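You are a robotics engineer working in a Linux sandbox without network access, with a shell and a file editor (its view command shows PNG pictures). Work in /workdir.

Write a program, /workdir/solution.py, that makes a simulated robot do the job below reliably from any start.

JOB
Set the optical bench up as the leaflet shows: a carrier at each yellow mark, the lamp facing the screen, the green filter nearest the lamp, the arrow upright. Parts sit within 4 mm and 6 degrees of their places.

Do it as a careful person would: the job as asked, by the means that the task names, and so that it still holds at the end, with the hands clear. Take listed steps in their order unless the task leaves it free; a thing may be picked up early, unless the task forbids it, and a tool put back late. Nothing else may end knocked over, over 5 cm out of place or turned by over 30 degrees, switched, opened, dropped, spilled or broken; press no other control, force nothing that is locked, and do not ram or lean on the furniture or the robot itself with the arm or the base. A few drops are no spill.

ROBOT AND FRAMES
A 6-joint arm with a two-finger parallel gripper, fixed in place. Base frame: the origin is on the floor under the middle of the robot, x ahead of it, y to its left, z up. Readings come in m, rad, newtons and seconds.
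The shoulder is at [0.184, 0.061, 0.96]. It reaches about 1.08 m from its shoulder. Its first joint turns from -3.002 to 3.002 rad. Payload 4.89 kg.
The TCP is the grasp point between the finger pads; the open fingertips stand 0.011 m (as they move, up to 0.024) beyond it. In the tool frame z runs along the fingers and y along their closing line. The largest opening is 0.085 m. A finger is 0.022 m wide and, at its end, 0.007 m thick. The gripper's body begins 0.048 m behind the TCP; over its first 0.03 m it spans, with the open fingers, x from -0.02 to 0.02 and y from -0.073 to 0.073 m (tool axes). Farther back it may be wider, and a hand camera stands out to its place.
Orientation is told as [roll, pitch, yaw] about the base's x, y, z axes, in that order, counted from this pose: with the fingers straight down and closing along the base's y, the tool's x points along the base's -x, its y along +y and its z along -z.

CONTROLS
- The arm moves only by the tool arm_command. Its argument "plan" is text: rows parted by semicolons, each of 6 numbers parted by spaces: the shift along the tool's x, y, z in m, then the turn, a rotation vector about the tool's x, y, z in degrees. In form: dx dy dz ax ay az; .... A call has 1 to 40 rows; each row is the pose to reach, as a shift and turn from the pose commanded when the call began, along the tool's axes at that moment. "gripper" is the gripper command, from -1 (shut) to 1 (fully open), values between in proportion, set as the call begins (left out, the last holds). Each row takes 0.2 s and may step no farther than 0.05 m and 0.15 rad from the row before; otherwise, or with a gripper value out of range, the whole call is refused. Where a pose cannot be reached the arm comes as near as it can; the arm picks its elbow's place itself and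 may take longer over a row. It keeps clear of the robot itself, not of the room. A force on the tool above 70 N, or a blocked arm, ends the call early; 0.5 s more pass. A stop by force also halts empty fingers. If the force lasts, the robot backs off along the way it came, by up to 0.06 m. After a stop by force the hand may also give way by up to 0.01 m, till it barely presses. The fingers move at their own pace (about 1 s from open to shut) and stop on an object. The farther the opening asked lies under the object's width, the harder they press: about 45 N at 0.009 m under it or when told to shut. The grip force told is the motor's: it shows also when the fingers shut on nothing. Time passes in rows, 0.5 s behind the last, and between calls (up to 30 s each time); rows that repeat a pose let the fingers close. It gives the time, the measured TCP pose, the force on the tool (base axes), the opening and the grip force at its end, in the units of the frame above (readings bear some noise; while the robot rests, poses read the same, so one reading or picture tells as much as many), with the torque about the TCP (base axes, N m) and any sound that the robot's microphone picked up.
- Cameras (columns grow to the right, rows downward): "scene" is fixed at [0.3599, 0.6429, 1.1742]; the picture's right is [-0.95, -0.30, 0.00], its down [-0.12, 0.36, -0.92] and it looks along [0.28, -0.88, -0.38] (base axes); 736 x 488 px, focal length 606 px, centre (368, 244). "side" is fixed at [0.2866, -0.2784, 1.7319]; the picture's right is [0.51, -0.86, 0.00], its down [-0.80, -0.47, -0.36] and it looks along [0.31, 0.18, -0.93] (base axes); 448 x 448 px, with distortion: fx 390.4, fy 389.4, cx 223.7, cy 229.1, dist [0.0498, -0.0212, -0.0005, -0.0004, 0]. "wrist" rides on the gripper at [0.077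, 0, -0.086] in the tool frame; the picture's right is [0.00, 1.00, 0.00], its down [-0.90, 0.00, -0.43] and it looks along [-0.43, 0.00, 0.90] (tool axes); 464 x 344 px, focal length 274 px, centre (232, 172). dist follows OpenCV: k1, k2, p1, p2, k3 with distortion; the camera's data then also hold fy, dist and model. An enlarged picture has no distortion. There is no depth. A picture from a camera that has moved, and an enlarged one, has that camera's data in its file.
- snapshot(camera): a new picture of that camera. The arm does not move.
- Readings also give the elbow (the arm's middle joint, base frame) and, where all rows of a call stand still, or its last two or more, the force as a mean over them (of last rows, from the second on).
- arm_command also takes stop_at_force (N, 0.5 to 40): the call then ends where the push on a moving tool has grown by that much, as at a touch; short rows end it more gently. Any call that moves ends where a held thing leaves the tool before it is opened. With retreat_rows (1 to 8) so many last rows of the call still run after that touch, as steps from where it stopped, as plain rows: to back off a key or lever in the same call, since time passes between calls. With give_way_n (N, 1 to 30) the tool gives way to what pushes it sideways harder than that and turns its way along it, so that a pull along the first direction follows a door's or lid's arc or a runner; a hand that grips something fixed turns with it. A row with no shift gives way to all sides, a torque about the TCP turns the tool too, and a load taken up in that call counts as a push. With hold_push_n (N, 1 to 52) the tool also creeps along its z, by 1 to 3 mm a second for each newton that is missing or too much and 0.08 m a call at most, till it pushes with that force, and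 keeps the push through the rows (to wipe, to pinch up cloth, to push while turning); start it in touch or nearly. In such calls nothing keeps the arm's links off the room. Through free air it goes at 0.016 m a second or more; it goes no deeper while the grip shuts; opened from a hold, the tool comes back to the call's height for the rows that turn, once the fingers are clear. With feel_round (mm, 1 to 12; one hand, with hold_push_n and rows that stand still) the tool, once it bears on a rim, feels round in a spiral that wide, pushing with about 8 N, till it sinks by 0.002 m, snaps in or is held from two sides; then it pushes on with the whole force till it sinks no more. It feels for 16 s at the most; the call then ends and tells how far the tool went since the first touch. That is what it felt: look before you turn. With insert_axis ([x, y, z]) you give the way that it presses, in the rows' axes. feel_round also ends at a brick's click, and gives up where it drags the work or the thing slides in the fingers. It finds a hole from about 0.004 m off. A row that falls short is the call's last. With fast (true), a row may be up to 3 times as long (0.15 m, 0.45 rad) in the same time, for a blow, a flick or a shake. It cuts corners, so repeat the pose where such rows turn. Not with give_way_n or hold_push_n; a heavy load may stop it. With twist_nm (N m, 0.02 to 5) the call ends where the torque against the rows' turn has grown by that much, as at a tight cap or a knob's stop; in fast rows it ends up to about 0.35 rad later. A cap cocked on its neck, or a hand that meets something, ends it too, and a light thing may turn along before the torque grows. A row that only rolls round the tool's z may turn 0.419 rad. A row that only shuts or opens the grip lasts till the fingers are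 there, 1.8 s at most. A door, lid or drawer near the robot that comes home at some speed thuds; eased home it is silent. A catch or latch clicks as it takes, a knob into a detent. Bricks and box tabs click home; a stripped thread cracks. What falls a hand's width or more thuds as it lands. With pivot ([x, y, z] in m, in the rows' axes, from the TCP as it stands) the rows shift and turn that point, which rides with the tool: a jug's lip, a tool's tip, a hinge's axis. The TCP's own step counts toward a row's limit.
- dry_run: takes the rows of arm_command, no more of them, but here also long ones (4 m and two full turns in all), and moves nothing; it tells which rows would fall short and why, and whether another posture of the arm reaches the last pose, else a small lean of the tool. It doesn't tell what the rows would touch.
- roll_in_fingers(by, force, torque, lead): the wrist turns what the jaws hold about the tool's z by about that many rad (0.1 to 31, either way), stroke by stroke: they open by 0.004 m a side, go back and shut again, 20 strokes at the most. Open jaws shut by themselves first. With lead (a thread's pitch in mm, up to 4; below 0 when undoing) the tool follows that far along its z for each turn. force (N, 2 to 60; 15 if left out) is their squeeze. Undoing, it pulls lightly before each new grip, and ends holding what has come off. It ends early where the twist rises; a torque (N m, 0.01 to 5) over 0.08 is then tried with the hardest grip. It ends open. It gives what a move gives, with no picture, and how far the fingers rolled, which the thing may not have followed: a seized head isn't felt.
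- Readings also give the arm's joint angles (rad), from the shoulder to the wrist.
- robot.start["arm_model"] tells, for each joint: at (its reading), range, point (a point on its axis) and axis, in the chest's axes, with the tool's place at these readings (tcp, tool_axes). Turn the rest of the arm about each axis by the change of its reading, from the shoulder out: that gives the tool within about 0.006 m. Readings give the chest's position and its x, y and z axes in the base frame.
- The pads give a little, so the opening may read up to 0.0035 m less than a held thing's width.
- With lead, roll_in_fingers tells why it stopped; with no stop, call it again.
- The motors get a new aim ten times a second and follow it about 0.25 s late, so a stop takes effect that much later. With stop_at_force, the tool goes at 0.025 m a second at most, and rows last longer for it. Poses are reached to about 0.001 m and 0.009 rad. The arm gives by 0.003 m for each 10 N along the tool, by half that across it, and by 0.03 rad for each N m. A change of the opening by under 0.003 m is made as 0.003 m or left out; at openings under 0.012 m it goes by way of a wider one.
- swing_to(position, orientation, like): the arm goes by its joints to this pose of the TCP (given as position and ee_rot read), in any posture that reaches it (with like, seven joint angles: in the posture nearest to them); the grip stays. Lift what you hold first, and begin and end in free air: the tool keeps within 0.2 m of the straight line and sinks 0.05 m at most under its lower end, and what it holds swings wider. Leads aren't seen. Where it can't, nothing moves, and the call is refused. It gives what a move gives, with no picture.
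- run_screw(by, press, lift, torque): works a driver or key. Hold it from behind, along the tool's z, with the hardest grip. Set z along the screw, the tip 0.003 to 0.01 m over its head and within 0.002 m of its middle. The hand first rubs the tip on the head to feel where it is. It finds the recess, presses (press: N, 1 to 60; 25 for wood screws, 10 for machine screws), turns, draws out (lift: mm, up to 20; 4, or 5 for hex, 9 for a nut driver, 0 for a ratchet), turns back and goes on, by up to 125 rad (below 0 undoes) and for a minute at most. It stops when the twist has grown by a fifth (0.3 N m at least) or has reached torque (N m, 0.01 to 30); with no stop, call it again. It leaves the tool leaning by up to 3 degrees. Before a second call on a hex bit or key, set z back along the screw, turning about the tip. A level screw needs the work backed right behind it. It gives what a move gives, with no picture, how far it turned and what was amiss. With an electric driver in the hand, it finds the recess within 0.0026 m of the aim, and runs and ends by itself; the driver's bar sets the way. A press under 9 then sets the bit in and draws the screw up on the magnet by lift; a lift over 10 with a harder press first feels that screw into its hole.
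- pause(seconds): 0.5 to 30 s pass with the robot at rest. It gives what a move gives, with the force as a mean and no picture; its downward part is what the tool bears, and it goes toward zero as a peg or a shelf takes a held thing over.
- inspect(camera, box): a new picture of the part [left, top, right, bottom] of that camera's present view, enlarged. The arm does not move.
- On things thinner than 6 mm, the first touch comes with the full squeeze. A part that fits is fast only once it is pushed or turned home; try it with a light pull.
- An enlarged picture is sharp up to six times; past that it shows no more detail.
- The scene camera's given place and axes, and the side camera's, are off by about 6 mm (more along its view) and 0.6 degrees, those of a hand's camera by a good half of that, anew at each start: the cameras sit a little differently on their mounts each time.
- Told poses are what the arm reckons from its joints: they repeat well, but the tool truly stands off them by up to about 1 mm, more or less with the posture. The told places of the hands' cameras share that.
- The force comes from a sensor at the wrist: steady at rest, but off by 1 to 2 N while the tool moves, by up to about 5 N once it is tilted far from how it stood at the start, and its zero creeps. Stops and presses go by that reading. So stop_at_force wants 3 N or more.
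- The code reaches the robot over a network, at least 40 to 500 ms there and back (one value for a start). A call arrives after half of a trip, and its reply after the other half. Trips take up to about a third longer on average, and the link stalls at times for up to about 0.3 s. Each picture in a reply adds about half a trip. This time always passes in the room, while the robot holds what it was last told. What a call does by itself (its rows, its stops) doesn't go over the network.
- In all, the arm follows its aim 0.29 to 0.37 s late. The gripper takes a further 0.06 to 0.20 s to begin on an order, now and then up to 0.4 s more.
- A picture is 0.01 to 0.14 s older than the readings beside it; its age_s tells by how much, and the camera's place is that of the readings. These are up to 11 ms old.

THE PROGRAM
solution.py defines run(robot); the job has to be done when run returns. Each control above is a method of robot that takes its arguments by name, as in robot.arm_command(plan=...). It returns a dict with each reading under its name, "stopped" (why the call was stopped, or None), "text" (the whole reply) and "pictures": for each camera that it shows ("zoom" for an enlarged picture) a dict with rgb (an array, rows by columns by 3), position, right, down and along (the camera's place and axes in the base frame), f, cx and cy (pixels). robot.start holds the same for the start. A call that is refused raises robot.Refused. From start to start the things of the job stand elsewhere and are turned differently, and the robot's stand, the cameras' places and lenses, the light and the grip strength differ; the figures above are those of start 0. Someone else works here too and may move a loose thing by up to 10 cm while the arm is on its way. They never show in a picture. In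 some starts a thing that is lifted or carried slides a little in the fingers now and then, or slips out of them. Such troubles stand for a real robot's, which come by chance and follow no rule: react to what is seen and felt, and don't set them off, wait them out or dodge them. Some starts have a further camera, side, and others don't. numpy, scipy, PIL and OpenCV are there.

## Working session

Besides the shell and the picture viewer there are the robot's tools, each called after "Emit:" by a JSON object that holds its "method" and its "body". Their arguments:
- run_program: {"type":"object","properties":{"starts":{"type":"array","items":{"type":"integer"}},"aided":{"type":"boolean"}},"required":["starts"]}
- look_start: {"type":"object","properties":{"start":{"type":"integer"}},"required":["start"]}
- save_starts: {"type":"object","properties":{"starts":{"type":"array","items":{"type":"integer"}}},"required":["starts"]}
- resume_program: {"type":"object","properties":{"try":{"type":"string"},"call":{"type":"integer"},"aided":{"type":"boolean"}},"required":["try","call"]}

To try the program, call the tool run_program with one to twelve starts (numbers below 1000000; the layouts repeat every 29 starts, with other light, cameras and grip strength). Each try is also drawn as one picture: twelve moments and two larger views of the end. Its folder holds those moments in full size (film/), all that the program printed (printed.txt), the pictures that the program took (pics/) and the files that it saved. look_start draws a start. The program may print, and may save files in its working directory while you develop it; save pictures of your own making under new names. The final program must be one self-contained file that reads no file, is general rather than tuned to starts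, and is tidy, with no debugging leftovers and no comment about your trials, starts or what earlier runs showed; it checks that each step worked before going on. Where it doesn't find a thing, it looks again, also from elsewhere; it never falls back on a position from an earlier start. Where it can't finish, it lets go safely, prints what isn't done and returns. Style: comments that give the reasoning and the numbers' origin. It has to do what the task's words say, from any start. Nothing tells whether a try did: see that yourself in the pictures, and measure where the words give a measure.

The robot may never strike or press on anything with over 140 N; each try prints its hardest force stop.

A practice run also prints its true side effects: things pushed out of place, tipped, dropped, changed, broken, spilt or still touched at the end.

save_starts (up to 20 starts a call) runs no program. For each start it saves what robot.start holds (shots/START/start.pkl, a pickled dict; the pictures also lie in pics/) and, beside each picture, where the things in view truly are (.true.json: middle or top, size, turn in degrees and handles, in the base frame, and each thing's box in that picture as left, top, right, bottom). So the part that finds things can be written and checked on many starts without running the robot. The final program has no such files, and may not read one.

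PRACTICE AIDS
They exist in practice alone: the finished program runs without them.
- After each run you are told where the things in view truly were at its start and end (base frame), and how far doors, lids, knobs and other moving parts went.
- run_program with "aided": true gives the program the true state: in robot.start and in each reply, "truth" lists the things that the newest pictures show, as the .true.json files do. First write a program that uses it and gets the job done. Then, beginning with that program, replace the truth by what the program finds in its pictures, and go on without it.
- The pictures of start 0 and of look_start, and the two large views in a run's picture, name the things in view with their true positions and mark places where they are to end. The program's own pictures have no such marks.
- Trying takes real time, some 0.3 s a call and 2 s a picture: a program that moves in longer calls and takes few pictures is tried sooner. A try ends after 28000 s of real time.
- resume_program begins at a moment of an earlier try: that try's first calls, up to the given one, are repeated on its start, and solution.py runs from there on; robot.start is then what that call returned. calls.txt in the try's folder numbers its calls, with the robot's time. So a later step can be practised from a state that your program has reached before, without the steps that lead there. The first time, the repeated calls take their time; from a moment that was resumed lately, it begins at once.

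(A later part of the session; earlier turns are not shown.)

```bash
cd /workdir; ls; wc -l src/*.py; cat mk.sh; cat ed.py
```

```text
W0.pkl
W1.pkl
__pycache__
chk.py
dims.py
drops.txt
dv.py
e1.py
e2.py
e3.py
e4.py
e5.py
e6.py
e7.py
ed.py
lay.py
lib.py
lib0.py
lost.pkl
m1.py
m2.py
m3.py
mk.sh
mont.py
pics
res.py
resume.json
rl.py
runs
shots
solution.py
src
src_v1
src_v2
src_v3
src_v4
st.sh
start0
t1.py
t10.py
t11.py
t12.py
t13.py
t14.py
t15.py
t16.py
t17.py
t18.py
t2.py
t20.py
t21.py
t22.py
t23.py
t24.py
t25.py
t26.py
t3.py
t4.py
t5.py
t6.py
t7.py
t8.py
t9.py
tt.py
x1.py
x2.py
    77 src/a_base.py
   175 src/b_shape.py
    49 src/c_hand.py
    67 src/d_kin.py
   222 src/e_vision.py
   223 src/f_parts.py
   162 src/g_search.py
   306 src/h_scene.py
   384 src/i_plan.py
    90 src/j_arm.py
   415 src/k_job.py
    45 src/x_explore.py
   115 src/z_debug.py
  2330 total
#!/bin/bash
# mk.sh [final|drops]
cd /workdir
if [ "$1" = final ]; then cat src/[a-w]_*.py > solution.py; else cat src/[a-w]_*.py src/z_debug.py > solution.py; fi
if [ "$1" = drops ]; then sed -i "s/^DROPS = \[\]/DROPS = $(cat drops.txt)/" solution.py; fi
if [ "$1" = resume ]; then sed -i "s/^RESUME = False/RESUME = True/" solution.py; fi
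python3 -m py_compile solution.py && wc -l solution.py
def sub(f,a,b,n=1):
    s=open('/workdir/src/'+f).read()
    assert s.count(a)>=1,(f,a)
    open('/workdir/src/'+f,'w').write(s.replace(a,b) if n==0 else s.replace(a,b,n))
def between(f,a,b,new):
    s=open('/workdir/src/'+f).read();i=s.index(a);j=s.index(b,i) if b else len(s)
    open('/workdir/src/'+f,'w').write(s[:i]+new+s[j:])
```

```bash
cd /workdir; cat src/k_job.py
```

```text
# ---------------------------------------------------------------- the job

# The leaflet's steps in their order: each part, and what it goes onto or into.
STEPS = {f"carrier {n}": "rail" for n in range(1, 6)} | {
    "lamp": "carrier 1", "double frame": "carrier 2", "single frame": "carrier 3",
    "lens": "carrier 4", "wide frame": "carrier 5", "filter": "double frame",
    "arrow": "double frame", "aperture": "single frame", "screen": "wide frame"}

# How deep each kind of foot goes in, and how far off it may be as it enters: the grooves
# have 0.5 mm of play and no lead-in, while posts and the ridge have 2 mm tapers.
DEPTH = {"channel": 0.012, "post": 0.022, "plate": 0.038}
AIM = {"channel": 0.9 * MM, "post": 0.9 * MM, "plate": 0.25 * MM}
# Pads that hold a slide aslant meet the frame before the slide is home: it is let go up to
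# 12 mm early then, with over two thirds of it guided by the grooves.
SPARE = {"channel": [0], "post": [0], "plate": [0, 0.008, 0.012]}
TOUCH = 5           # newtons that count as meeting something
SQUEEZE = 0.009     # how far under a part's width the jaws are sent, for their full force


class Job:
    def __init__(self, robot):
        self.arm, self.scene = Arm(robot), Scene()
        self.planner = Planner(self.arm.model, self.scene)
        self.part = self.grip = None        # what the hand holds, and how
        self.held = self.anchor = None      # its pose in the tool frame: now, and since it last slid
        self.origin = None                  # where it was taken from
        self.doubts = False                 # whether something unforeseen calls for taking stock
        self.laps = 0

    # ------------------------------------------------------------ moving and looking

    def travel(self, goal, opening=None):
        """Go to a pose through free air."""
        load = (self.part, self.held) if self.part else None
        opening_then = self.arm.opening if opening is None else opening
        path = self.planner.route(self.arm.pose, goal, opening_then, load)
        if path is None:
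            raise NoWay("no free way")
        if opening_then < self.arm.opening - 0.005:
            self.arm.jaws(opening)
        if not self.arm.follow(path + [goal], opening):
            self.doubts = True
            raise Trouble("the arm was stopped on its way")

    def overview(self):
        """Pictures of the whole table from two arcs round the robot, 0.2 m above its shoulder;
        they show each spot from at least two sides. Each lap looks from slightly elsewhere."""
        base, views = self.arm.model.base, []
        aside, inward = [(0, 0), (5, 0.05), (-5, -0.04)][self.laps % 3]
        self.laps += 1
        for radius, tilt, bearings in [(0.47 - inward, 8, np.linspace(38, -57, 6)),
                                       (0.76 - abs(inward), 3, np.linspace(-57, 27, 8))]:
            for bearing in bearings + aside:
                R = turn(Z, bearing)
                goal = pose(R @ turn(Y, tilt) @ DOWN, base + R @ [radius, 0, 0.19])
                if self.scene.height is None:
                    above = self.planner.raised(self.arm.pose, goal[2, 3])
                    path = line(self.arm.pose, above, 0.035) + self.planner.arc(above, goal)
                    self.arm.follow(path + [goal], FULL_OPENING)
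                else:
                    with contextlib.suppress(NoWay):
                        self.travel(goal, FULL_OPENING)
                views.append(self.arm.picture())
        return views

    def close_ups(self, thing, points, distance_to=0.23, spin=0):
        """Enlarged pictures of some points of a thing, from up to three sides."""
        middle = (points.min(0) + points.max(0)) / 2
        some = points[::len(points) // 60 + 1]
        views = []
        for tool in self.planner.looks(middle, some, 3, self.scene.solids(thing), self.arm.pose,
                                       distance_to, spin):
            with contextlib.suppress(NoWay):
                self.travel(tool, FULL_OPENING)
                views.append(self.arm.picture(middle + 1.15 * (points - middle)))
        return views

    def get_bearings(self):
        """Find the table and the rail, measure the camera's seat on it, and find the rest."""
        scene, views = self.scene, []
        for _ in range(3):
            views += self.overview()
            self.arm.optics.learn_tint(views)
            scene.find_table(views)
            if scene.find_rail(views):
                break
        else:
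            raise Trouble("the rail is not to be seen")
        rail, leaflet = scene["rail"], scene["leaflet"]
        scene.height = rail.pose[2, 3]
        scene.locate(leaflet, views)        # the one thing tall enough to be in the way
        # Only a turn of the wrist tells a camera that sits aside from a rail that lies aside.
        end = apply(rail.pose, rail.shape.skin[rail.shape.skin[:, 0] < -0.13])
        ends = [view for spin in (-115, 0, 115) for view in self.close_ups(rail, end, 0.28, spin)]
        for _ in range(2):
            rail.pose = calibrate(self.arm.optics, rail.shape, rail.pose, views + ends)
            scene.read_marks(views)
        scene.find_table(views, rail.pose[2, 3])
        leaflet.pose = None
        scene.take_stock(views)
        # The carriers are alike: number them along the rail, which keeps their ways short.
        carriers = [scene[name] for name, base in STEPS.items() if base == "rail"]
        found = sorted((c.pose for c in carriers if c.pose is not None),
                       key=lambda T: (inv(rail.pose) @ T)[0, 3])
        for carrier, T in itertools.zip_longest(carriers, found):
            carrier.pose = T

    def look_for(self, thing, but_not=()):
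        """Take stock of the whole table anew. A thing that is missing gets a closer look round
        its trace, from other sides each time."""
        views, self.doubts = self.overview(), False
        if thing.pose is None and thing.trace is not None:
            patch = grid(*(thing.trace[:2, None] + np.linspace(-0.1, 0.1, 5)), [self.scene.height])
            views += self.close_ups(thing, patch.reshape(-1, 3), 0.3, 60 * (self.laps % 3 - 1))
        self.scene.take_stock(views, {thing: but_not})

    def examine(self, thing):
        """Measure a part's pose from close by. If it is not there, look for it all over."""
        scene, mistaken = self.scene, []
        for _ in range(6):
            if thing.pose is None:
                self.look_for(thing, mistaken)
            if thing.pose is None:
                continue
            expected = thing.middle
            if thing.trace is None:
                thing.trace = expected
            views = self.close_ups(thing, apply(thing.pose, thing.shape.skin))
            T, score = scene.find(thing, views, expected) if len(views) > 1 else (None, 0)
            if score < 0.22:
                thing.pose = None
                mistaken.append(expected)
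                continue
            thing.pose, quality = refine(thing.shape, T, views, scene.solids(thing), FREE,
                                         blurs=(0.6, 0.4, 0.3))
            if np.linalg.norm(thing.middle - expected) > 0.02:
                self.look_for(thing)        # someone has been here, and may have moved more
            elif quality > 0.5:
                thing.trace = thing.middle
                return
            else:
                thing.pose = None
        raise Trouble(f"the {thing.name} is not to be found")

    # ------------------------------------------------------------ places

    def goals(self, part):
        """The poses in which a part is at its place, given where its base is now."""
        rail, base = self.scene["rail"].pose, self.scene[STEPS[part.name]]
        if base.pose is None:
            raise Trouble(f"the {base.name} is gone")
        along = unit(rail[:3, 0] * [1, 1, 0])
        level = np.column_stack([along, np.cross(Z, along), Z])
        if part.foot == "channel":
            mark = self.scene.marks[list(STEPS).index(part.name)]
            T = pose(level, apply(rail, np.array([mark, 0, 0.022])))
        elif part.foot == "post":
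            # The part's +y, which is where the lamp shines, points up the scale to the screen.
            T = pose(level @ turn(Z, -90), apply(base.pose, np.array(base.seats["post"][0]) * MM))
        else:
            grooves = [base.pose @ pose(p=np.array(seat) * MM) for seat in base.seats["plate"]]
            T = (min if part.name == "filter" else max)(grooves, key=lambda T: T[:3, 3] @ along)
        return [T @ twin for twin in part.twins]

    def misplacement(self, part):
        """How far a part is from its place, as a share of the 4 mm and 6 degrees allowed."""
        return min(max(np.linalg.norm(apply(T, part.shape.middle) - part.middle) / 0.004,
                       angle(T, part.pose) / 6) for T in self.goals(part))

    # ------------------------------------------------------------ picking and placing

    def pick(self, part, grip, room):
        """Take a part and lift it clear. It is looked at again just before the jaws go round
        it, since it may have been moved."""
        arm, scene = self.arm, self.scene

        def look():
            view, solids = arm.picture(apply(part.pose, part.shape.corners)), scene.solids(part)
            if len(view.edges(part.shape, part.pose, solids)[0]) < 25:
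                return      # something else is in the camera's way
            T, quality = refine(part.shape, part.pose, [view], solids,
                                (0.7, 0.7, 0.4, 0.4, 0.4, 0.5), blurs=(1, 0.6, 0.35))
            if quality < 0.4:
                raise Trouble(f"the {part.name} is no longer where it was")
            part.pose = T

        hover = backed(part.pose @ grip.tool, RUN_UP)
        self.travel(hover, grip.opened(room))
        look()
        try:
            if not arm.slide_to(part.pose @ grip.tool, 0.005, TOUCH):
                self.doubts = True
                raise Trouble(f"the hand met something on its way to the {part.name}")
            look()
            arm.settle(part.pose @ grip.tool, 0.9 * MM)
            arm.jaws(grip.width - SQUEEZE)
            if not -min(0.0045, grip.width / 2) < arm.opening - grip.width < 0.003:
                arm.jaws(grip.opened(room))
                raise Trouble(f"the jaws did not close squarely on the {part.name}")
        except Trouble:
            arm.slide_to(hover, 0.008)
            raise
        self.part, self.grip, self.origin = part, grip, part.pose
        self.held = self.anchor = inv(arm.pose) @ part.pose
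        # An upright part may stand in a seat, which it leaves along its own axis.
        way_out = line(arm.pose, shifted(arm.pose, RUN_UP * Z), 0.005)
        if upright(part.pose):
            way_out = line(arm.pose, shifted(arm.pose, RUN_UP * part.pose[:3, 2]), 0.005)
        else:
            way_out = self.planner.escape(arm.pose, arm.opening, (part, self.held)) or way_out
        if not arm.follow(way_out, touch=20):
            raise Trouble(f"the {part.name} did not come up")
        self.sight()

    def holds(self):
        """Whether the part is still between the jaws; empty, they close further."""
        return self.arm.opening > self.grip.width - min(0.005, self.grip.width / 2)

    def let_go(self, room):
        """Open the jaws and draw the hand back along the fingers."""
        part, self.part = self.part, None
        part.pose = self.arm.pose @ self.held
        part.trace = part.middle
        self.arm.jaws(self.grip.opened(room))
        self.arm.slide_to(backed(self.arm.pose, RUN_UP), 0.008)

    def sight(self, base=None):
        """Measure how the part sits in the jaws, and in the same picture where its base is:
        what the camera gets wrong about the one, it gets wrong about the other."""
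        arm, part, scene = self.arm, self.part, self.scene
        if not self.holds():
            raise Trouble(f"the {part.name} has slipped out")
        points = apply(arm.pose @ self.anchor, part.shape.corners)
        view = arm.picture(np.vstack([points + 0.008 * Z, points - (0.04 if base else 0.015) * Z]))
        T, quality, slid = scene.in_jaws(part, self.grip, arm.pose @ self.anchor, view)
        if quality < 0.35:
            raise Trouble(f"the {part.name} is not to be seen in the jaws")
        part.pose, self.held = T, inv(arm.pose) @ T
        if slid:
            self.anchor = self.held
        if base is not None:
            play = (0.7, 0.7, 0.3, 0.4, 0.4, 0.6) if base.pinches else (1, 1, 0.2, 0.02, 0.02, 0.05)
            T, quality = refine(base.shape, base.pose, [view], scene.solids(base), play,
                                blurs=(1.5, 1, 0.6, 0.35, 0.25))
            if quality < 0.3:
                self.doubts = True
                raise Trouble(f"the {base.name} is no longer where it was")
            base.pose = T

    def insert(self, seat, base=None, spare=0):
        """Lower the held part into a seat, a function that gives the part's pose there, but for
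        the last `spare` metres. Where it stands up on a rim, lift it, look again and try a
        little to one side."""
        arm, part = self.arm, self.part
        depth = DEPTH[part.foot]

        def tool(height, aside=(0, 0)):
            return seat() @ pose(p=(*aside, height)) @ inv(self.held)

        def short():
            return (inv(seat()) @ arm.pose @ self.held)[2, 3]

        self.travel(tool(depth + 0.016))
        self.sight(base)
        if self.planner.clearance(tool(spare), arm.opening, but=part) < 0:
            raise Trouble(f"the {part.name} has slid too far in the jaws")
        asides = [(0, 0)] * 3 + [(0, 1), (0, -1), (1, 0), (-1, 0), (1, 1), (-1, -1), (1, -1), (-1, 1)]
        for aside in np.array(asides) * 2 * AIM[part.foot]:
            arm.slide_to(tool(depth + 0.002, aside), 0.003, TOUCH)
            self.sight(base)
            arm.settle(tool(depth + 0.002, aside), AIM[part.foot])
            entered, near = tool(depth - 0.004, aside), tool(spare + 0.002, aside)
            arm.follow(line(arm.pose, entered, 0.001) + line(entered, near, 0.003)
                       + line(near, tool(spare - 0.0015, aside), 0.0005), touch=TOUCH)
            if short() > spare + 0.003:
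                self.sight()
            # Over half way in, a part is guided and sinks home by itself.
            if short() < 0.45 * depth:
                return
            arm.slide_to(shifted(arm.pose, (depth + 0.003 - short()) * Z), 0.004)
        raise Trouble(f"the {part.name} does not go in")

    def lay_down(self, goal):
        """Lower the held part until it touches what is under it."""
        arm = self.arm
        self.travel(shifted(goal, 0.025 * Z) @ inv(self.held))
        self.sight()
        near, through = (shifted(goal, by * Z) @ inv(self.held) for by in (0.003, -0.003))
        arm.follow(line(arm.pose, near, 0.004, 2) + line(near, through, 0.0006), touch=4)

    def put_back(self):
        if self.part.foot != "channel" and upright(self.origin):
            self.insert(lambda: self.origin)
        else:
            self.lay_down(self.origin)

    def set_aside(self):
        """Set the part down just as it hangs in the jaws: on the bare table, if a way is free."""
        arm = self.arm
        corners = apply(arm.pose @ self.held, self.part.shape.corners)
        foot = np.r_[corners.mean(0)[:2], corners[:, 2].min()]
        for spot in self.planner.free_spots(self.part):
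            with contextlib.suppress(NoWay):
                self.travel(shifted(arm.pose, spot + 0.04 * Z - foot))
                break
        lowest = bottom(self.part.shape, arm.pose @ self.held)
        arm.slide_to(shifted(arm.pose, (self.scene.height - 0.02 - lowest) * Z), 0.003, 4)

    def unload(self):
        """Empty the hand after a trouble."""
        part = self.part
        for way in self.put_back, self.set_aside, self.set_aside:
            self.arm.jaws(self.grip.width - SQUEEZE)
            if not self.holds():
                part.trace = apply(self.arm.pose @ self.held, part.shape.middle)
                part.trace[2] = self.scene.height + 0.03
                self.part = part.pose = None
                self.doubts = True
                self.arm.slide_to(backed(self.arm.pose, 0.02), 0.008, TOUCH)
                return
            try:
                way()
                break
            except Trouble as trouble:
                print(f"{part.name}: {trouble}")
        self.let_go(4 * MM)

    def drag(self, part):
        """Draw a part that no grip reaches into the open, with the shut fingertips on it."""
        arm, plan = self.arm, self.planner.drag(part)
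        if plan is None:
            raise Trouble(f"no grip on the {part.name} is free")
        tool, shift = plan
        self.travel(backed(tool, RUN_UP), 0)
        self.doubts = True      # it may shove other things
        arm.slide_to(backed(tool, 0.008), 0.005, TOUCH)
        if not arm.slide_to(backed(tool, -0.008), 0.001, 3):
            start = arm.pose
            arm.follow(line(start, shifted(start, shift), 0.003), push=4)
            part.pose = shifted(part.pose, (arm.pose - start)[:3, 3])
            part.trace = part.middle
        arm.slide_to(backed(arm.pose, RUN_UP), 0.008)

    def move(self, part):
        """One handover: to the part's place, or to the table if it has to be gripped anew."""
        home = self.goals(part)
        goals = [shifted(T, spare * Z) for spare in SPARE[part.foot] for T in home]
        move = self.planner.next_move(part, goals)
        if move is None:
            self.drag(part)
            return
        _, grip, room, goal, room_after = move
        try:
            self.pick(part, grip, room)
            if any(goal is T for T in goals):
                self.insert(lambda: min(self.goals(part), key=lambda T: angle(T, goal)),
                            self.scene[STEPS[part.name]], goal[2, 3] - home[0][2, 3])
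            else:
                self.lay_down(goal)
        except Trouble:
            distrust(part, grip)
            raise
        self.let_go(room_after)

    def fit(self, part):
        """Bring a part to its place, once its base is seen at its own. Returns how many times
        the part was handled, or None if it is not at its place in the end."""
        base, troubles = self.scene[STEPS[part.name]], collections.Counter()
        for handled in range(10):
            try:
                if self.part:
                    self.unload()
                if self.doubts:
                    self.look_for(part)
                self.examine(part)
                if base.pose is not None and self.misplacement(part) < 0.8:
                    return handled
                if base.pinches and self.fit(base) is None:
                    break
                self.move(part)
            # A picture that shows too little of a thing can leave a fit without a solution.
            except (Trouble, ValueError) as trouble:
                print(f"{part.name}: {trouble}")
                troubles[str(trouble)] += 1
                if troubles[str(trouble)] == 3:
                    break
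        return None

    def withdraw(self):
        """End with an empty hand, well above the bench."""
        if self.part:
            self.unload()
        self.travel(self.planner.raised(self.arm.pose, self.scene.height + 0.35))

    def run(self):
        """Work through the steps, then check them all again until nothing needs handling."""
        handled = dict.fromkeys(STEPS)
        try:
            self.get_bearings()
            for _ in range(4):
                handled = {name: self.fit(self.scene[name]) for name in STEPS}
                if not any(handled.values()):
                    break
            self.withdraw()
        except Trouble as trouble:
            print(f"Stopped: {trouble}.")
        for name, times in handled.items():
            if times is None:
                print(f"Not done: the {name} is not at its place.")


def run(robot):
    Job(robot).run()
```

```bash
cd /workdir; cat src/i_plan.py
```

```text
# ---------------------------------------------------------------- planning grips and ways

class Grip:
    """A way to hold a part: the tool's pose in the part's frame, and the width between the
    pads. `rank` is 0 for the surest pinch, deep between the pads."""

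    def __init__(self, tool, point, width, rank):
        self.tool, self.point, self.width, self.rank = tool, point, width, rank

    def opened(self, room):
        """The opening that leaves this much room on each side. The jaws reach openings under
        12 mm only by way of wider ones."""
        return float(np.clip(self.width + 2 * room, 0.013, FULL_OPENING))


def grazing(thing, R, point, width):
    """Tool poses with the axes R for a part that lies flat, so low that a pad can only get
    at it with one corner. That corner goes just over the table, under the pinch's point."""
    for up in thing.rests[:, 2]:
        height = point @ up - (thing.shape.corners @ up).min()
        level, slope, down = up @ R
        if abs(slope) < 0.05 and down < -0.45 and height < 0.011 * abs(level) + 0.006:
            corner = R @ [-0.011 * np.sign(level), 0, fingertip(width)]
            middle = R[:, 2] * fingertip(width)
            # The more upright the hand, the more of the pad's end reaches the part.
            aim = middle + (corner - middle) * min(1, 2 * abs(level))
            yield pose(R, point - aim - up * ((corner - aim) @ up + 0.9 * height))


@functools.lru_cache(maxsize=None)
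def grips(thing):
    """All of a part's pinches, from every side and at several depths, where the nearly closed
    hand is clear of the rest of the part."""
    found = []
    for rank, axis, point, width in thing.pinches:
        hand = hand_shape(round(width / MM) + 4)
        square_on = unit(np.cross(axis, X if abs(axis @ X) < 0.5 else Y))
        for degrees, sign in itertools.product(np.arange(0, 360, 7.5), (1, -1)):
            z = turn(axis, degrees) @ square_on
            R = np.column_stack([np.cross(sign * axis, z), sign * axis, z])
            tools = [(pose(R, point + z * (bite * MM - fingertip(width))), 0.6 * depth)
                     for depth, bite in enumerate((14, 10, 7, 4))]
            tools += [(tool, 2.4) for tool in grazing(thing, R, point, width)]
            found += [Grip(tool, point, width, rank + extra) for tool, extra in tools
                      if separation(hand, tool, thing.shape, np.eye(4)) > 1.2 * MM]
    return found


def distrust(thing, grip):
    """Make a grip that has failed, and those much like it, a little less liked."""
    for other in grips(thing):
        if other.width == grip.width and angle(other.tool, grip.tool) < 20:
            other.rank += 1


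def lean(tool):
    """Degrees between the fingers and straight down."""
    return np.degrees(np.arccos(np.clip(-tool[2, 2], -1, 1)))


def upright(T):
    return T[2, 2] > 0.99


def backed(tool, by):
    return shifted(tool, -by * tool[:3, 2])


RUN_UP = 0.05       # the straight part of the way to and from a grip: longer than any post
MOST_LEAN = 62      # degrees; beyond that the wrist comes as low as the fingertips
TALLEST = 0.145     # the top of the screen at its place, over the table
SLACK = 0.3         # the share of its spare reach that the arm keeps on ways between chosen poses


class Planner:
    """Chooses grips, looks and ways that the arm reaches and that keep clear of the scene."""

    def __init__(self, model, scene):
        self.model, self.scene = model, scene

    @staticmethod
    def movers(tool, opening, load):
        """The hand and its load, a part with its pose in the tool frame, as shapes with poses."""
        hand = hand_shape(round(max(opening, 0) / MM)), tool
        return [hand, (load[0].shape, tool @ load[1])] if load else [hand]

    def clearance(self, tool, opening, but=None, load=None, low=True):
        """The least gap between the arm and the table or the things `but` one; below zero
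        where the arm cannot go. The table's height is known well, so it counts as 2 mm lower.
        But unless the arm has to be `low`, it counts as far higher, for things that have been
        put on it unseen."""
        q = self.model.inverse(tool, SLACK)
        if q is None:
            return -1
        but = load[0] if load else but
        movers = self.movers(tool, opening, load)
        wrist = self.model.forward(q)[1][1:]        # three housings of 60 mm radius
        least = min(wrist[:, 2].min() - 0.06, *(bottom(*m) for m in movers)) - self.scene.height
        if but is not None:     # a part that seems to sink into the table shows it to be lower
            least += np.clip(self.scene.height - bottom(but.shape, but.pose), 0, 0.003)
        least = least + 0.002 if low else 0.4 * least
        for other in self.scene.others(but):
            if least > -3 * MM:
                least = min(least, other.shape.gap(apply(inv(other.pose), wrist)).min() - 0.06,
                            *(separation(*mover, other.shape, other.pose) for mover in movers))
        return min(least, FAR)

    def comfort(self, thing, T, grip, room):
        """The least gap that the hand keeps at the part in pose T: coming or leaving along
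        the fingers, `room` open on each side, and closed on it while it is raised from a seat.
        A part that lies somewhere must have a way out."""
        tool, wide, least = T @ grip.tool, grip.opened(room), FAR
        lying = T is thing.pose and not upright(T)
        stages = [(tool, grip.width), (tool, wide)]
        stages += [(backed(tool, by), wide) for by in (0.012, 0.027, RUN_UP)]
        stages += [(shifted(tool, by * Z), grip.width) for by in (0.02, RUN_UP) if not lying]
        for at, opening in stages:
            least = min(least, self.clearance(at, opening, but=thing))
            if least < 1.5 * MM or self.model.inverse(at) is None:
                return -1
        hand = hand_shape(round(wide / MM))
        own = min(separation(hand, backed(grip.tool, by), thing.shape, np.eye(4))
                  for by in (0, 0.012, 0.027))
        if own < 1.5 * MM or lying and not self.escape(tool, grip.width, (thing, inv(grip.tool))):
            return -1
        return least

    def escape(self, tool, opening, load=None):
        """Poses on a way up from tight quarters, without turning, till hand and load are above
        the tallest part; or None. It is a best-first search of a 6 mm lattice, in which a gap
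        under 5 mm counts as a detour, and the gap may not shrink at first and has to grow."""
        step = 6 * MM
        lowest = min(bottom(*mover) for mover in self.movers(tool, opening, load))
        top = max(1, (self.scene.height + TALLEST + 0.02 - lowest) / step)
        first = np.clip(self.clearance(tool, opening, load=load), -0.015, 0)
        queue, seen = [(0, 0, [(0, 0, 0)])], set()
        while queue and len(seen) < 800:
            _, cost, way = heapq.heappop(queue)
            if way[-1] in seen:
                continue
            seen.add(way[-1])
            offset = step * np.array(way[-1])
            gap = self.clearance(shifted(tool, offset), opening, load=load)
            if way[1:] and gap < min(2 * MM, first - MM + 0.1 * np.linalg.norm(offset)):
                continue
            if way[-1][2] >= top:
                return [shifted(tool, step * np.array(cell)) for cell in way[1:]]
            for move in itertools.product((-1, 0, 1), (-1, 0, 1), (0, 1)):
                cell = tuple(a + b for a, b in zip(way[-1], move))
                then = cost + np.linalg.norm(move) + 4 * max(0, 1 - gap / (5 * MM))
                heapq.heappush(queue, (then - 3 * cell[2], then, way + [cell]))
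        return None

    def handover(self, thing, start, goals, most_lean, known):
        """The cheapest grip that takes a part from its pose to one of the goals, as (cost,
        grip, room at the start, goal, room at the goal), or None. The lower a goal, the better.
        `known` keeps the checks."""
        def fit(T, grip):
            """The cost of tight quarters at one end, and the room to open the jaws by."""
            key = T.tobytes(), id(grip)
            if key not in known:
                known[key] = np.inf, None
                for room, cost in (8 * MM, 0), (4 * MM, 0.5):
                    gap = self.comfort(thing, T, grip, room)
                    cost += 2 * max(0, 1 - gap / (5 * MM)) if gap > 0 else np.inf
                    known[key] = min(known[key], (cost, room), key=lambda option: option[0])
                    if cost < 0.5:
                        break
            return known[key]

        options = []
        every = grips(thing)
        tools = np.array([g.tool[:3, :3] for g in every])
        lowest = min([goal[2, 3] for goal in goals], default=0)
        for goal in goals:
            costs = np.array([g.rank for g in every]) + 200 * (goal[2, 3] - lowest)
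            for T in start, goal:
                _, slope, down = (T[2, :3] @ tools).T
                leans = np.degrees(np.arccos(np.clip(-down, -1, 1)))
                costs += np.where(leans < most_lean, (leans / 33)**2 + 8 * slope**2, np.inf)
            options += [(costs[k], every[k], goal) for k in np.flatnonzero(costs < 16)]
        best = None
        for cost, grip, goal in sorted(options, key=lambda option: option[0]):
            if best and cost >= best[0]:
                break
            if any(self.model.inverse(T @ grip.tool) is None for T in (start, goal)):
                continue
            cost += self.awkwardness(thing, grip, start, goal)
            rooms = []
            for T in start, goal:
                if cost < (best[0] if best else np.inf):
                    extra, room = fit(T, grip)
                    cost, rooms = cost + extra, rooms + [room]
            if cost < (best[0] if best else np.inf):
                best = cost, grip, rooms[0], goal, rooms[1]
        return best

    def awkwardness(self, thing, grip, start, goal):
        """Extra cost for a long turn of the wrist, and for a round part whose post the camera
        would not see: nothing else shows how such a part is turned in the jaws."""
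        spin = sum(abs(self.model.inverse(T @ grip.tool)[5]) for T in (start, goal))
        eye = (grip.tool @ CAMERA)[:3, 3]
        blind = thing.shape.round.any() and hidden(
            np.array([[0, 0, 0.008]]) + 0.008 * unit(eye), eye, [(thing.shape.pieces, np.eye(4))])[0]
        return 0.03 * spin + 4 * blind

    def free_spots(self, thing):
        """Places on the bare table for laying a part down: roomy, and at an easy reach."""
        spots = self.scene.bare
        room = np.min([t.shape.gap(apply(inv(t.pose), spots + 0.015 * Z))
                       for t in self.scene.others(thing)], axis=0)
        room = np.minimum(room, -self.scene.off_table(spots))
        reach = np.linalg.norm((spots - self.model.base)[:, :2], axis=1)
        merit = np.where(room > 0.055, np.minimum(room, 0.11) - 0.15 * np.abs(reach - 0.62) + 1, -1)
        return spots[distinct(np.tile(np.eye(3), (len(spots), 1, 1)), spots, merit, 2, 0.12, 1)]

    def lying(self, thing):
        """Poses in which a part could be laid down: on its broadest sides, turned any way."""
        shape = thing.shape
        heights = -(thing.rests[:, 2] @ (shape.corners - shape.middle).T).min(1)
        return [pose(turn(Z, yaw) @ R, spot + height * Z - turn(Z, yaw) @ R @ shape.middle)
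                for spot in self.free_spots(thing) for R, height in zip(thing.rests, heights)
                if height < 1.45 * heights.min() for yaw in range(0, 360, 30)]

    def freed(self, thing):
        """Poses on the bare table in which a part is tilted just as it is now."""
        shape, R = thing.shape, thing.pose[:3, :3]
        height = -((shape.corners - shape.middle) @ R[2]).min()
        return [pose(turn(Z, yaw) @ R, spot + height * Z - turn(Z, yaw) @ R @ shape.middle)
                for spot in self.free_spots(thing) for yaw in range(0, 360, 45)]

    def next_move(self, thing, goals):
        """The next handover towards the goals: straight there if the hand need not lean far
        for that, else to a place on the table from which as few more as possible lead there,
        else just out into the open, where the part comes to rest as it will."""
        known = {}
        best = self.handover(thing, thing.pose, goals, MOST_LEAN, known)
        if best and best[0] < 8:
            return best
        least, left = best[0] - 2 if best else np.inf, self.lying(thing)
        for _ in range(3):
            # A part never lies quite as planned, so later handovers keep some lean in hand.
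            onward = [(self.handover(thing, T, goals, MOST_LEAN - 3, known), T) for T in left]
            left = [T for second, T in onward if not second]
            onward = sorted(((second[0], T) for second, T in onward if second), key=lambda o: o[0])
            for then, T in onward:
                first = then < least and self.handover(thing, thing.pose, [T], MOST_LEAN, known)
                if first and max(first[0], then) + 0.2 * first[0] < least:
                    best, least = first, max(first[0], then) + 0.2 * first[0]
            if best:
                return best
            goals = [T for _, T in onward]
        return self.handover(thing, thing.pose, self.freed(thing), MOST_LEAN, known)

    def drags(self, thing):
        """Level shifts that take a thing into the open without meeting anything, one for each
        direction and the best first: with room round its middle, a short way and an easy reach."""
        others = self.scene.others(thing)

        def gap(shift):
            T = shifted(thing.pose, shift)
            return min(separation(thing.shape, T, t.shape, t.pose) for t in others)

        def merit(shift):
            middle = thing.middle + shift
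            room = min(0.07, *(t.shape.gap(apply(inv(t.pose), middle[None]))[0] for t in others))
            reach = np.linalg.norm((middle - self.model.base)[:2])
            return room - 0.1 * np.linalg.norm(shift) - 0.3 * max(0, reach - 0.75)

        least, found = min(gap(0 * X), 0) - 1.5 * MM, []
        for degrees in np.arange(0, 360, 7.5):
            shifts = np.arange(0.005, 0.25, 0.005)[:, None] * (turn(Z, degrees) @ X)
            free = list(itertools.takewhile(lambda shift: gap(shift) > least
                                            and self.scene.off_table(thing.middle + shift) < -0.05,
                                            shifts))
            found += [max(free[2:], key=merit)] if free[2:] else []
        return sorted(found, key=merit, reverse=True)

    def drag(self, thing):
        """How to draw a slide that lies face up into the open: the shut tool's pose on its
        face, as near its middle and as upright as may be, and the shift. Or None."""
        shape, T = thing.shape, thing.pose
        if thing.foot != "plate" or abs(T[2, 1]) < 0.7:
            return None
        face = shape.middle + np.sign(T[2, 1]) * shape.high[1] * Y
        points = grid([0, -0.016, 0.016], [0], [0, -0.018, 0.018]).reshape(-1, 3)
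        hands = [turn(Z, a) @ turn(X, tilt) @ turn(Z, yaw - a) @ DOWN for tilt in (0, 15, 30)
                 for a in range(0, 360, 45 if tilt else 360) for yaw in range(0, 360, 45)]

        def clear(poses):
            return all(self.clearance(at, 0, but=thing) > 2 * MM for at in poses)

        tools = [pose(R, apply(T, face + point) - fingertip(0) * R[:, 2])
                 for point in sorted(points, key=np.linalg.norm) for R in hands]
        tools = [tool for tool in tools if clear(backed(tool, by) for by in (0, 0.025, RUN_UP))]
        for shift, tool in itertools.product(self.drags(thing)[:12], tools[:60]):
            end = shifted(tool, shift)
            if clear([end, backed(end, RUN_UP)] + line(tool, end, 0.012)):
                return tool, shift
        return None

    def raised(self, tool, height):
        """A tool pose moved up to a height, and drawn in as far as the arm's reach needs."""
        tool = shifted(tool, max(0, height - tool[2, 3]) * Z)
        inward = unit((self.model.base - tool[:3, 3]) * [1, 1, 0])
        for _ in range(30):
            if self.model.inverse(tool, 1.5 * SLACK) is not None:
                return tool
            tool = shifted(tool, 0.01 * inward)
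        return None

    def arc(self, A, B):
        """Poses on the way from A to B on which all joints turn evenly, 35 mm apart at most."""
        qa, qb = self.model.inverse(A, SLACK), self.model.inverse(B, SLACK)
        path = [A]
        for share in np.linspace(0, 1, int(np.abs(qb - qa).sum() / 0.02) + 2):
            T = self.model.forward(qa + (qb - qa) * share)[0]
            if distance(T, path[-1]) > 0.022 or angle(T, path[-1]) > 6:
                path.append(T)
        return path[1:] + line(path[-1], B, 0.035)

    def hop(self, start, goal, opening, load):
        """The lowest way up, across and down between two poses that keeps 20 mm from
        everything, except near its ends. Or None."""
        gap = functools.partial(self.clearance, opening=opening, load=load, low=False)
        ends = [(T, max(gap(T), 0)) for T in (start, goal)]

        def clear(T):
            need = min([0.02] + [room - MM + 0.25 * distance(T, end) for end, room in ends])
            return need <= 0 or gap(T) >= need

        low, high = sorted([start[2, 3], goal[2, 3]])
        for height in low, *(high + np.arange(0, 0.25, 0.025)):
            A, B = self.raised(start, height), self.raised(goal, height)
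            if A is None or B is None:
                continue
            # The arm lags its aim and would cut the corners: a repeated pose lets it catch up.
            up = line(start, A, 0.035) + [A] if distance(start, A) > MM else []
            down = [B] + line(B, goal, 0.025) if distance(B, goal) > MM else []
            path = up + self.arc(A, B) + down
            if all(map(clear, path)):
                return path
        return None

    def route(self, start, goal, opening, load=None):
        """A way between two poses: a hop, if need be from and to the open air above them."""
        path = self.hop(start, goal, opening, load)
        if path is None:
            out, back = (self.escape(T, opening, load) for T in (start, goal))
            across = out and back and self.hop(out[-1], back[-1], opening, load)
            path = across and out + across + back[::-1] + [goal]
        return path

    def looks(self, point, points, n, solids, start, distance_to, spin):
        """n tool poses that show the points round `point` from sides as different as the
        arm's reach and the solids in the way allow, in an order that keeps the way short.
        The wrist is turned by `spin` degrees from its easiest pose."""
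        outward = np.degrees(np.arctan2(*(point - self.model.base)[1::-1]))
        upright = turn(Z, outward + spin) @ DOWN
        sight = unit(CAMERA[:3, :3] @ [0, -0.22, 1])     # through the picture above the fingers
        options = []
        for tilt, around in [(0, 0), *itertools.product((22, 42, 58), range(0, 360, 45))]:
            way = turn(Z, outward + around) @ turn(Y, tilt) @ -Z
            R = Rotation.align_vectors([way], [upright @ sight])[0].as_matrix() @ upright
            for farther in 0, 0.06, 0.12:
                eye = point - (distance_to + farther) * way
                tool = pose(R, eye - R @ CAMERA[:3, 3])
                if (lean(tool) < MOST_LEAN and self.model.inverse(tool, 2) is not None
                        and self.clearance(tool, FULL_OPENING, low=False) > 0.02):
                    shown = 1 - hidden(points, eye, solids).mean()
                    options.append((tool, way, shown**2 * (1 - 4 * farther - 0.2 * (tilt > 45))))
                    break
        chosen = []
        while options and len(chosen) < n:
            def merit(option):
                apart = min([np.arccos(min(1, option[1] @ c[1])) for c in chosen]
                            or [1 - abs(option[1][2] + 0.75)])
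                return min(apart, 1.1) * option[2] - 0.0003 * lean(option[0])

            chosen.append(options.pop(int(np.argmax([merit(o) for o in options]))))
        return min(itertools.permutations([c[0] for c in chosen]), key=lambda order: sum(
            distance(a, b) for a, b in zip((start, *order), order)))
```

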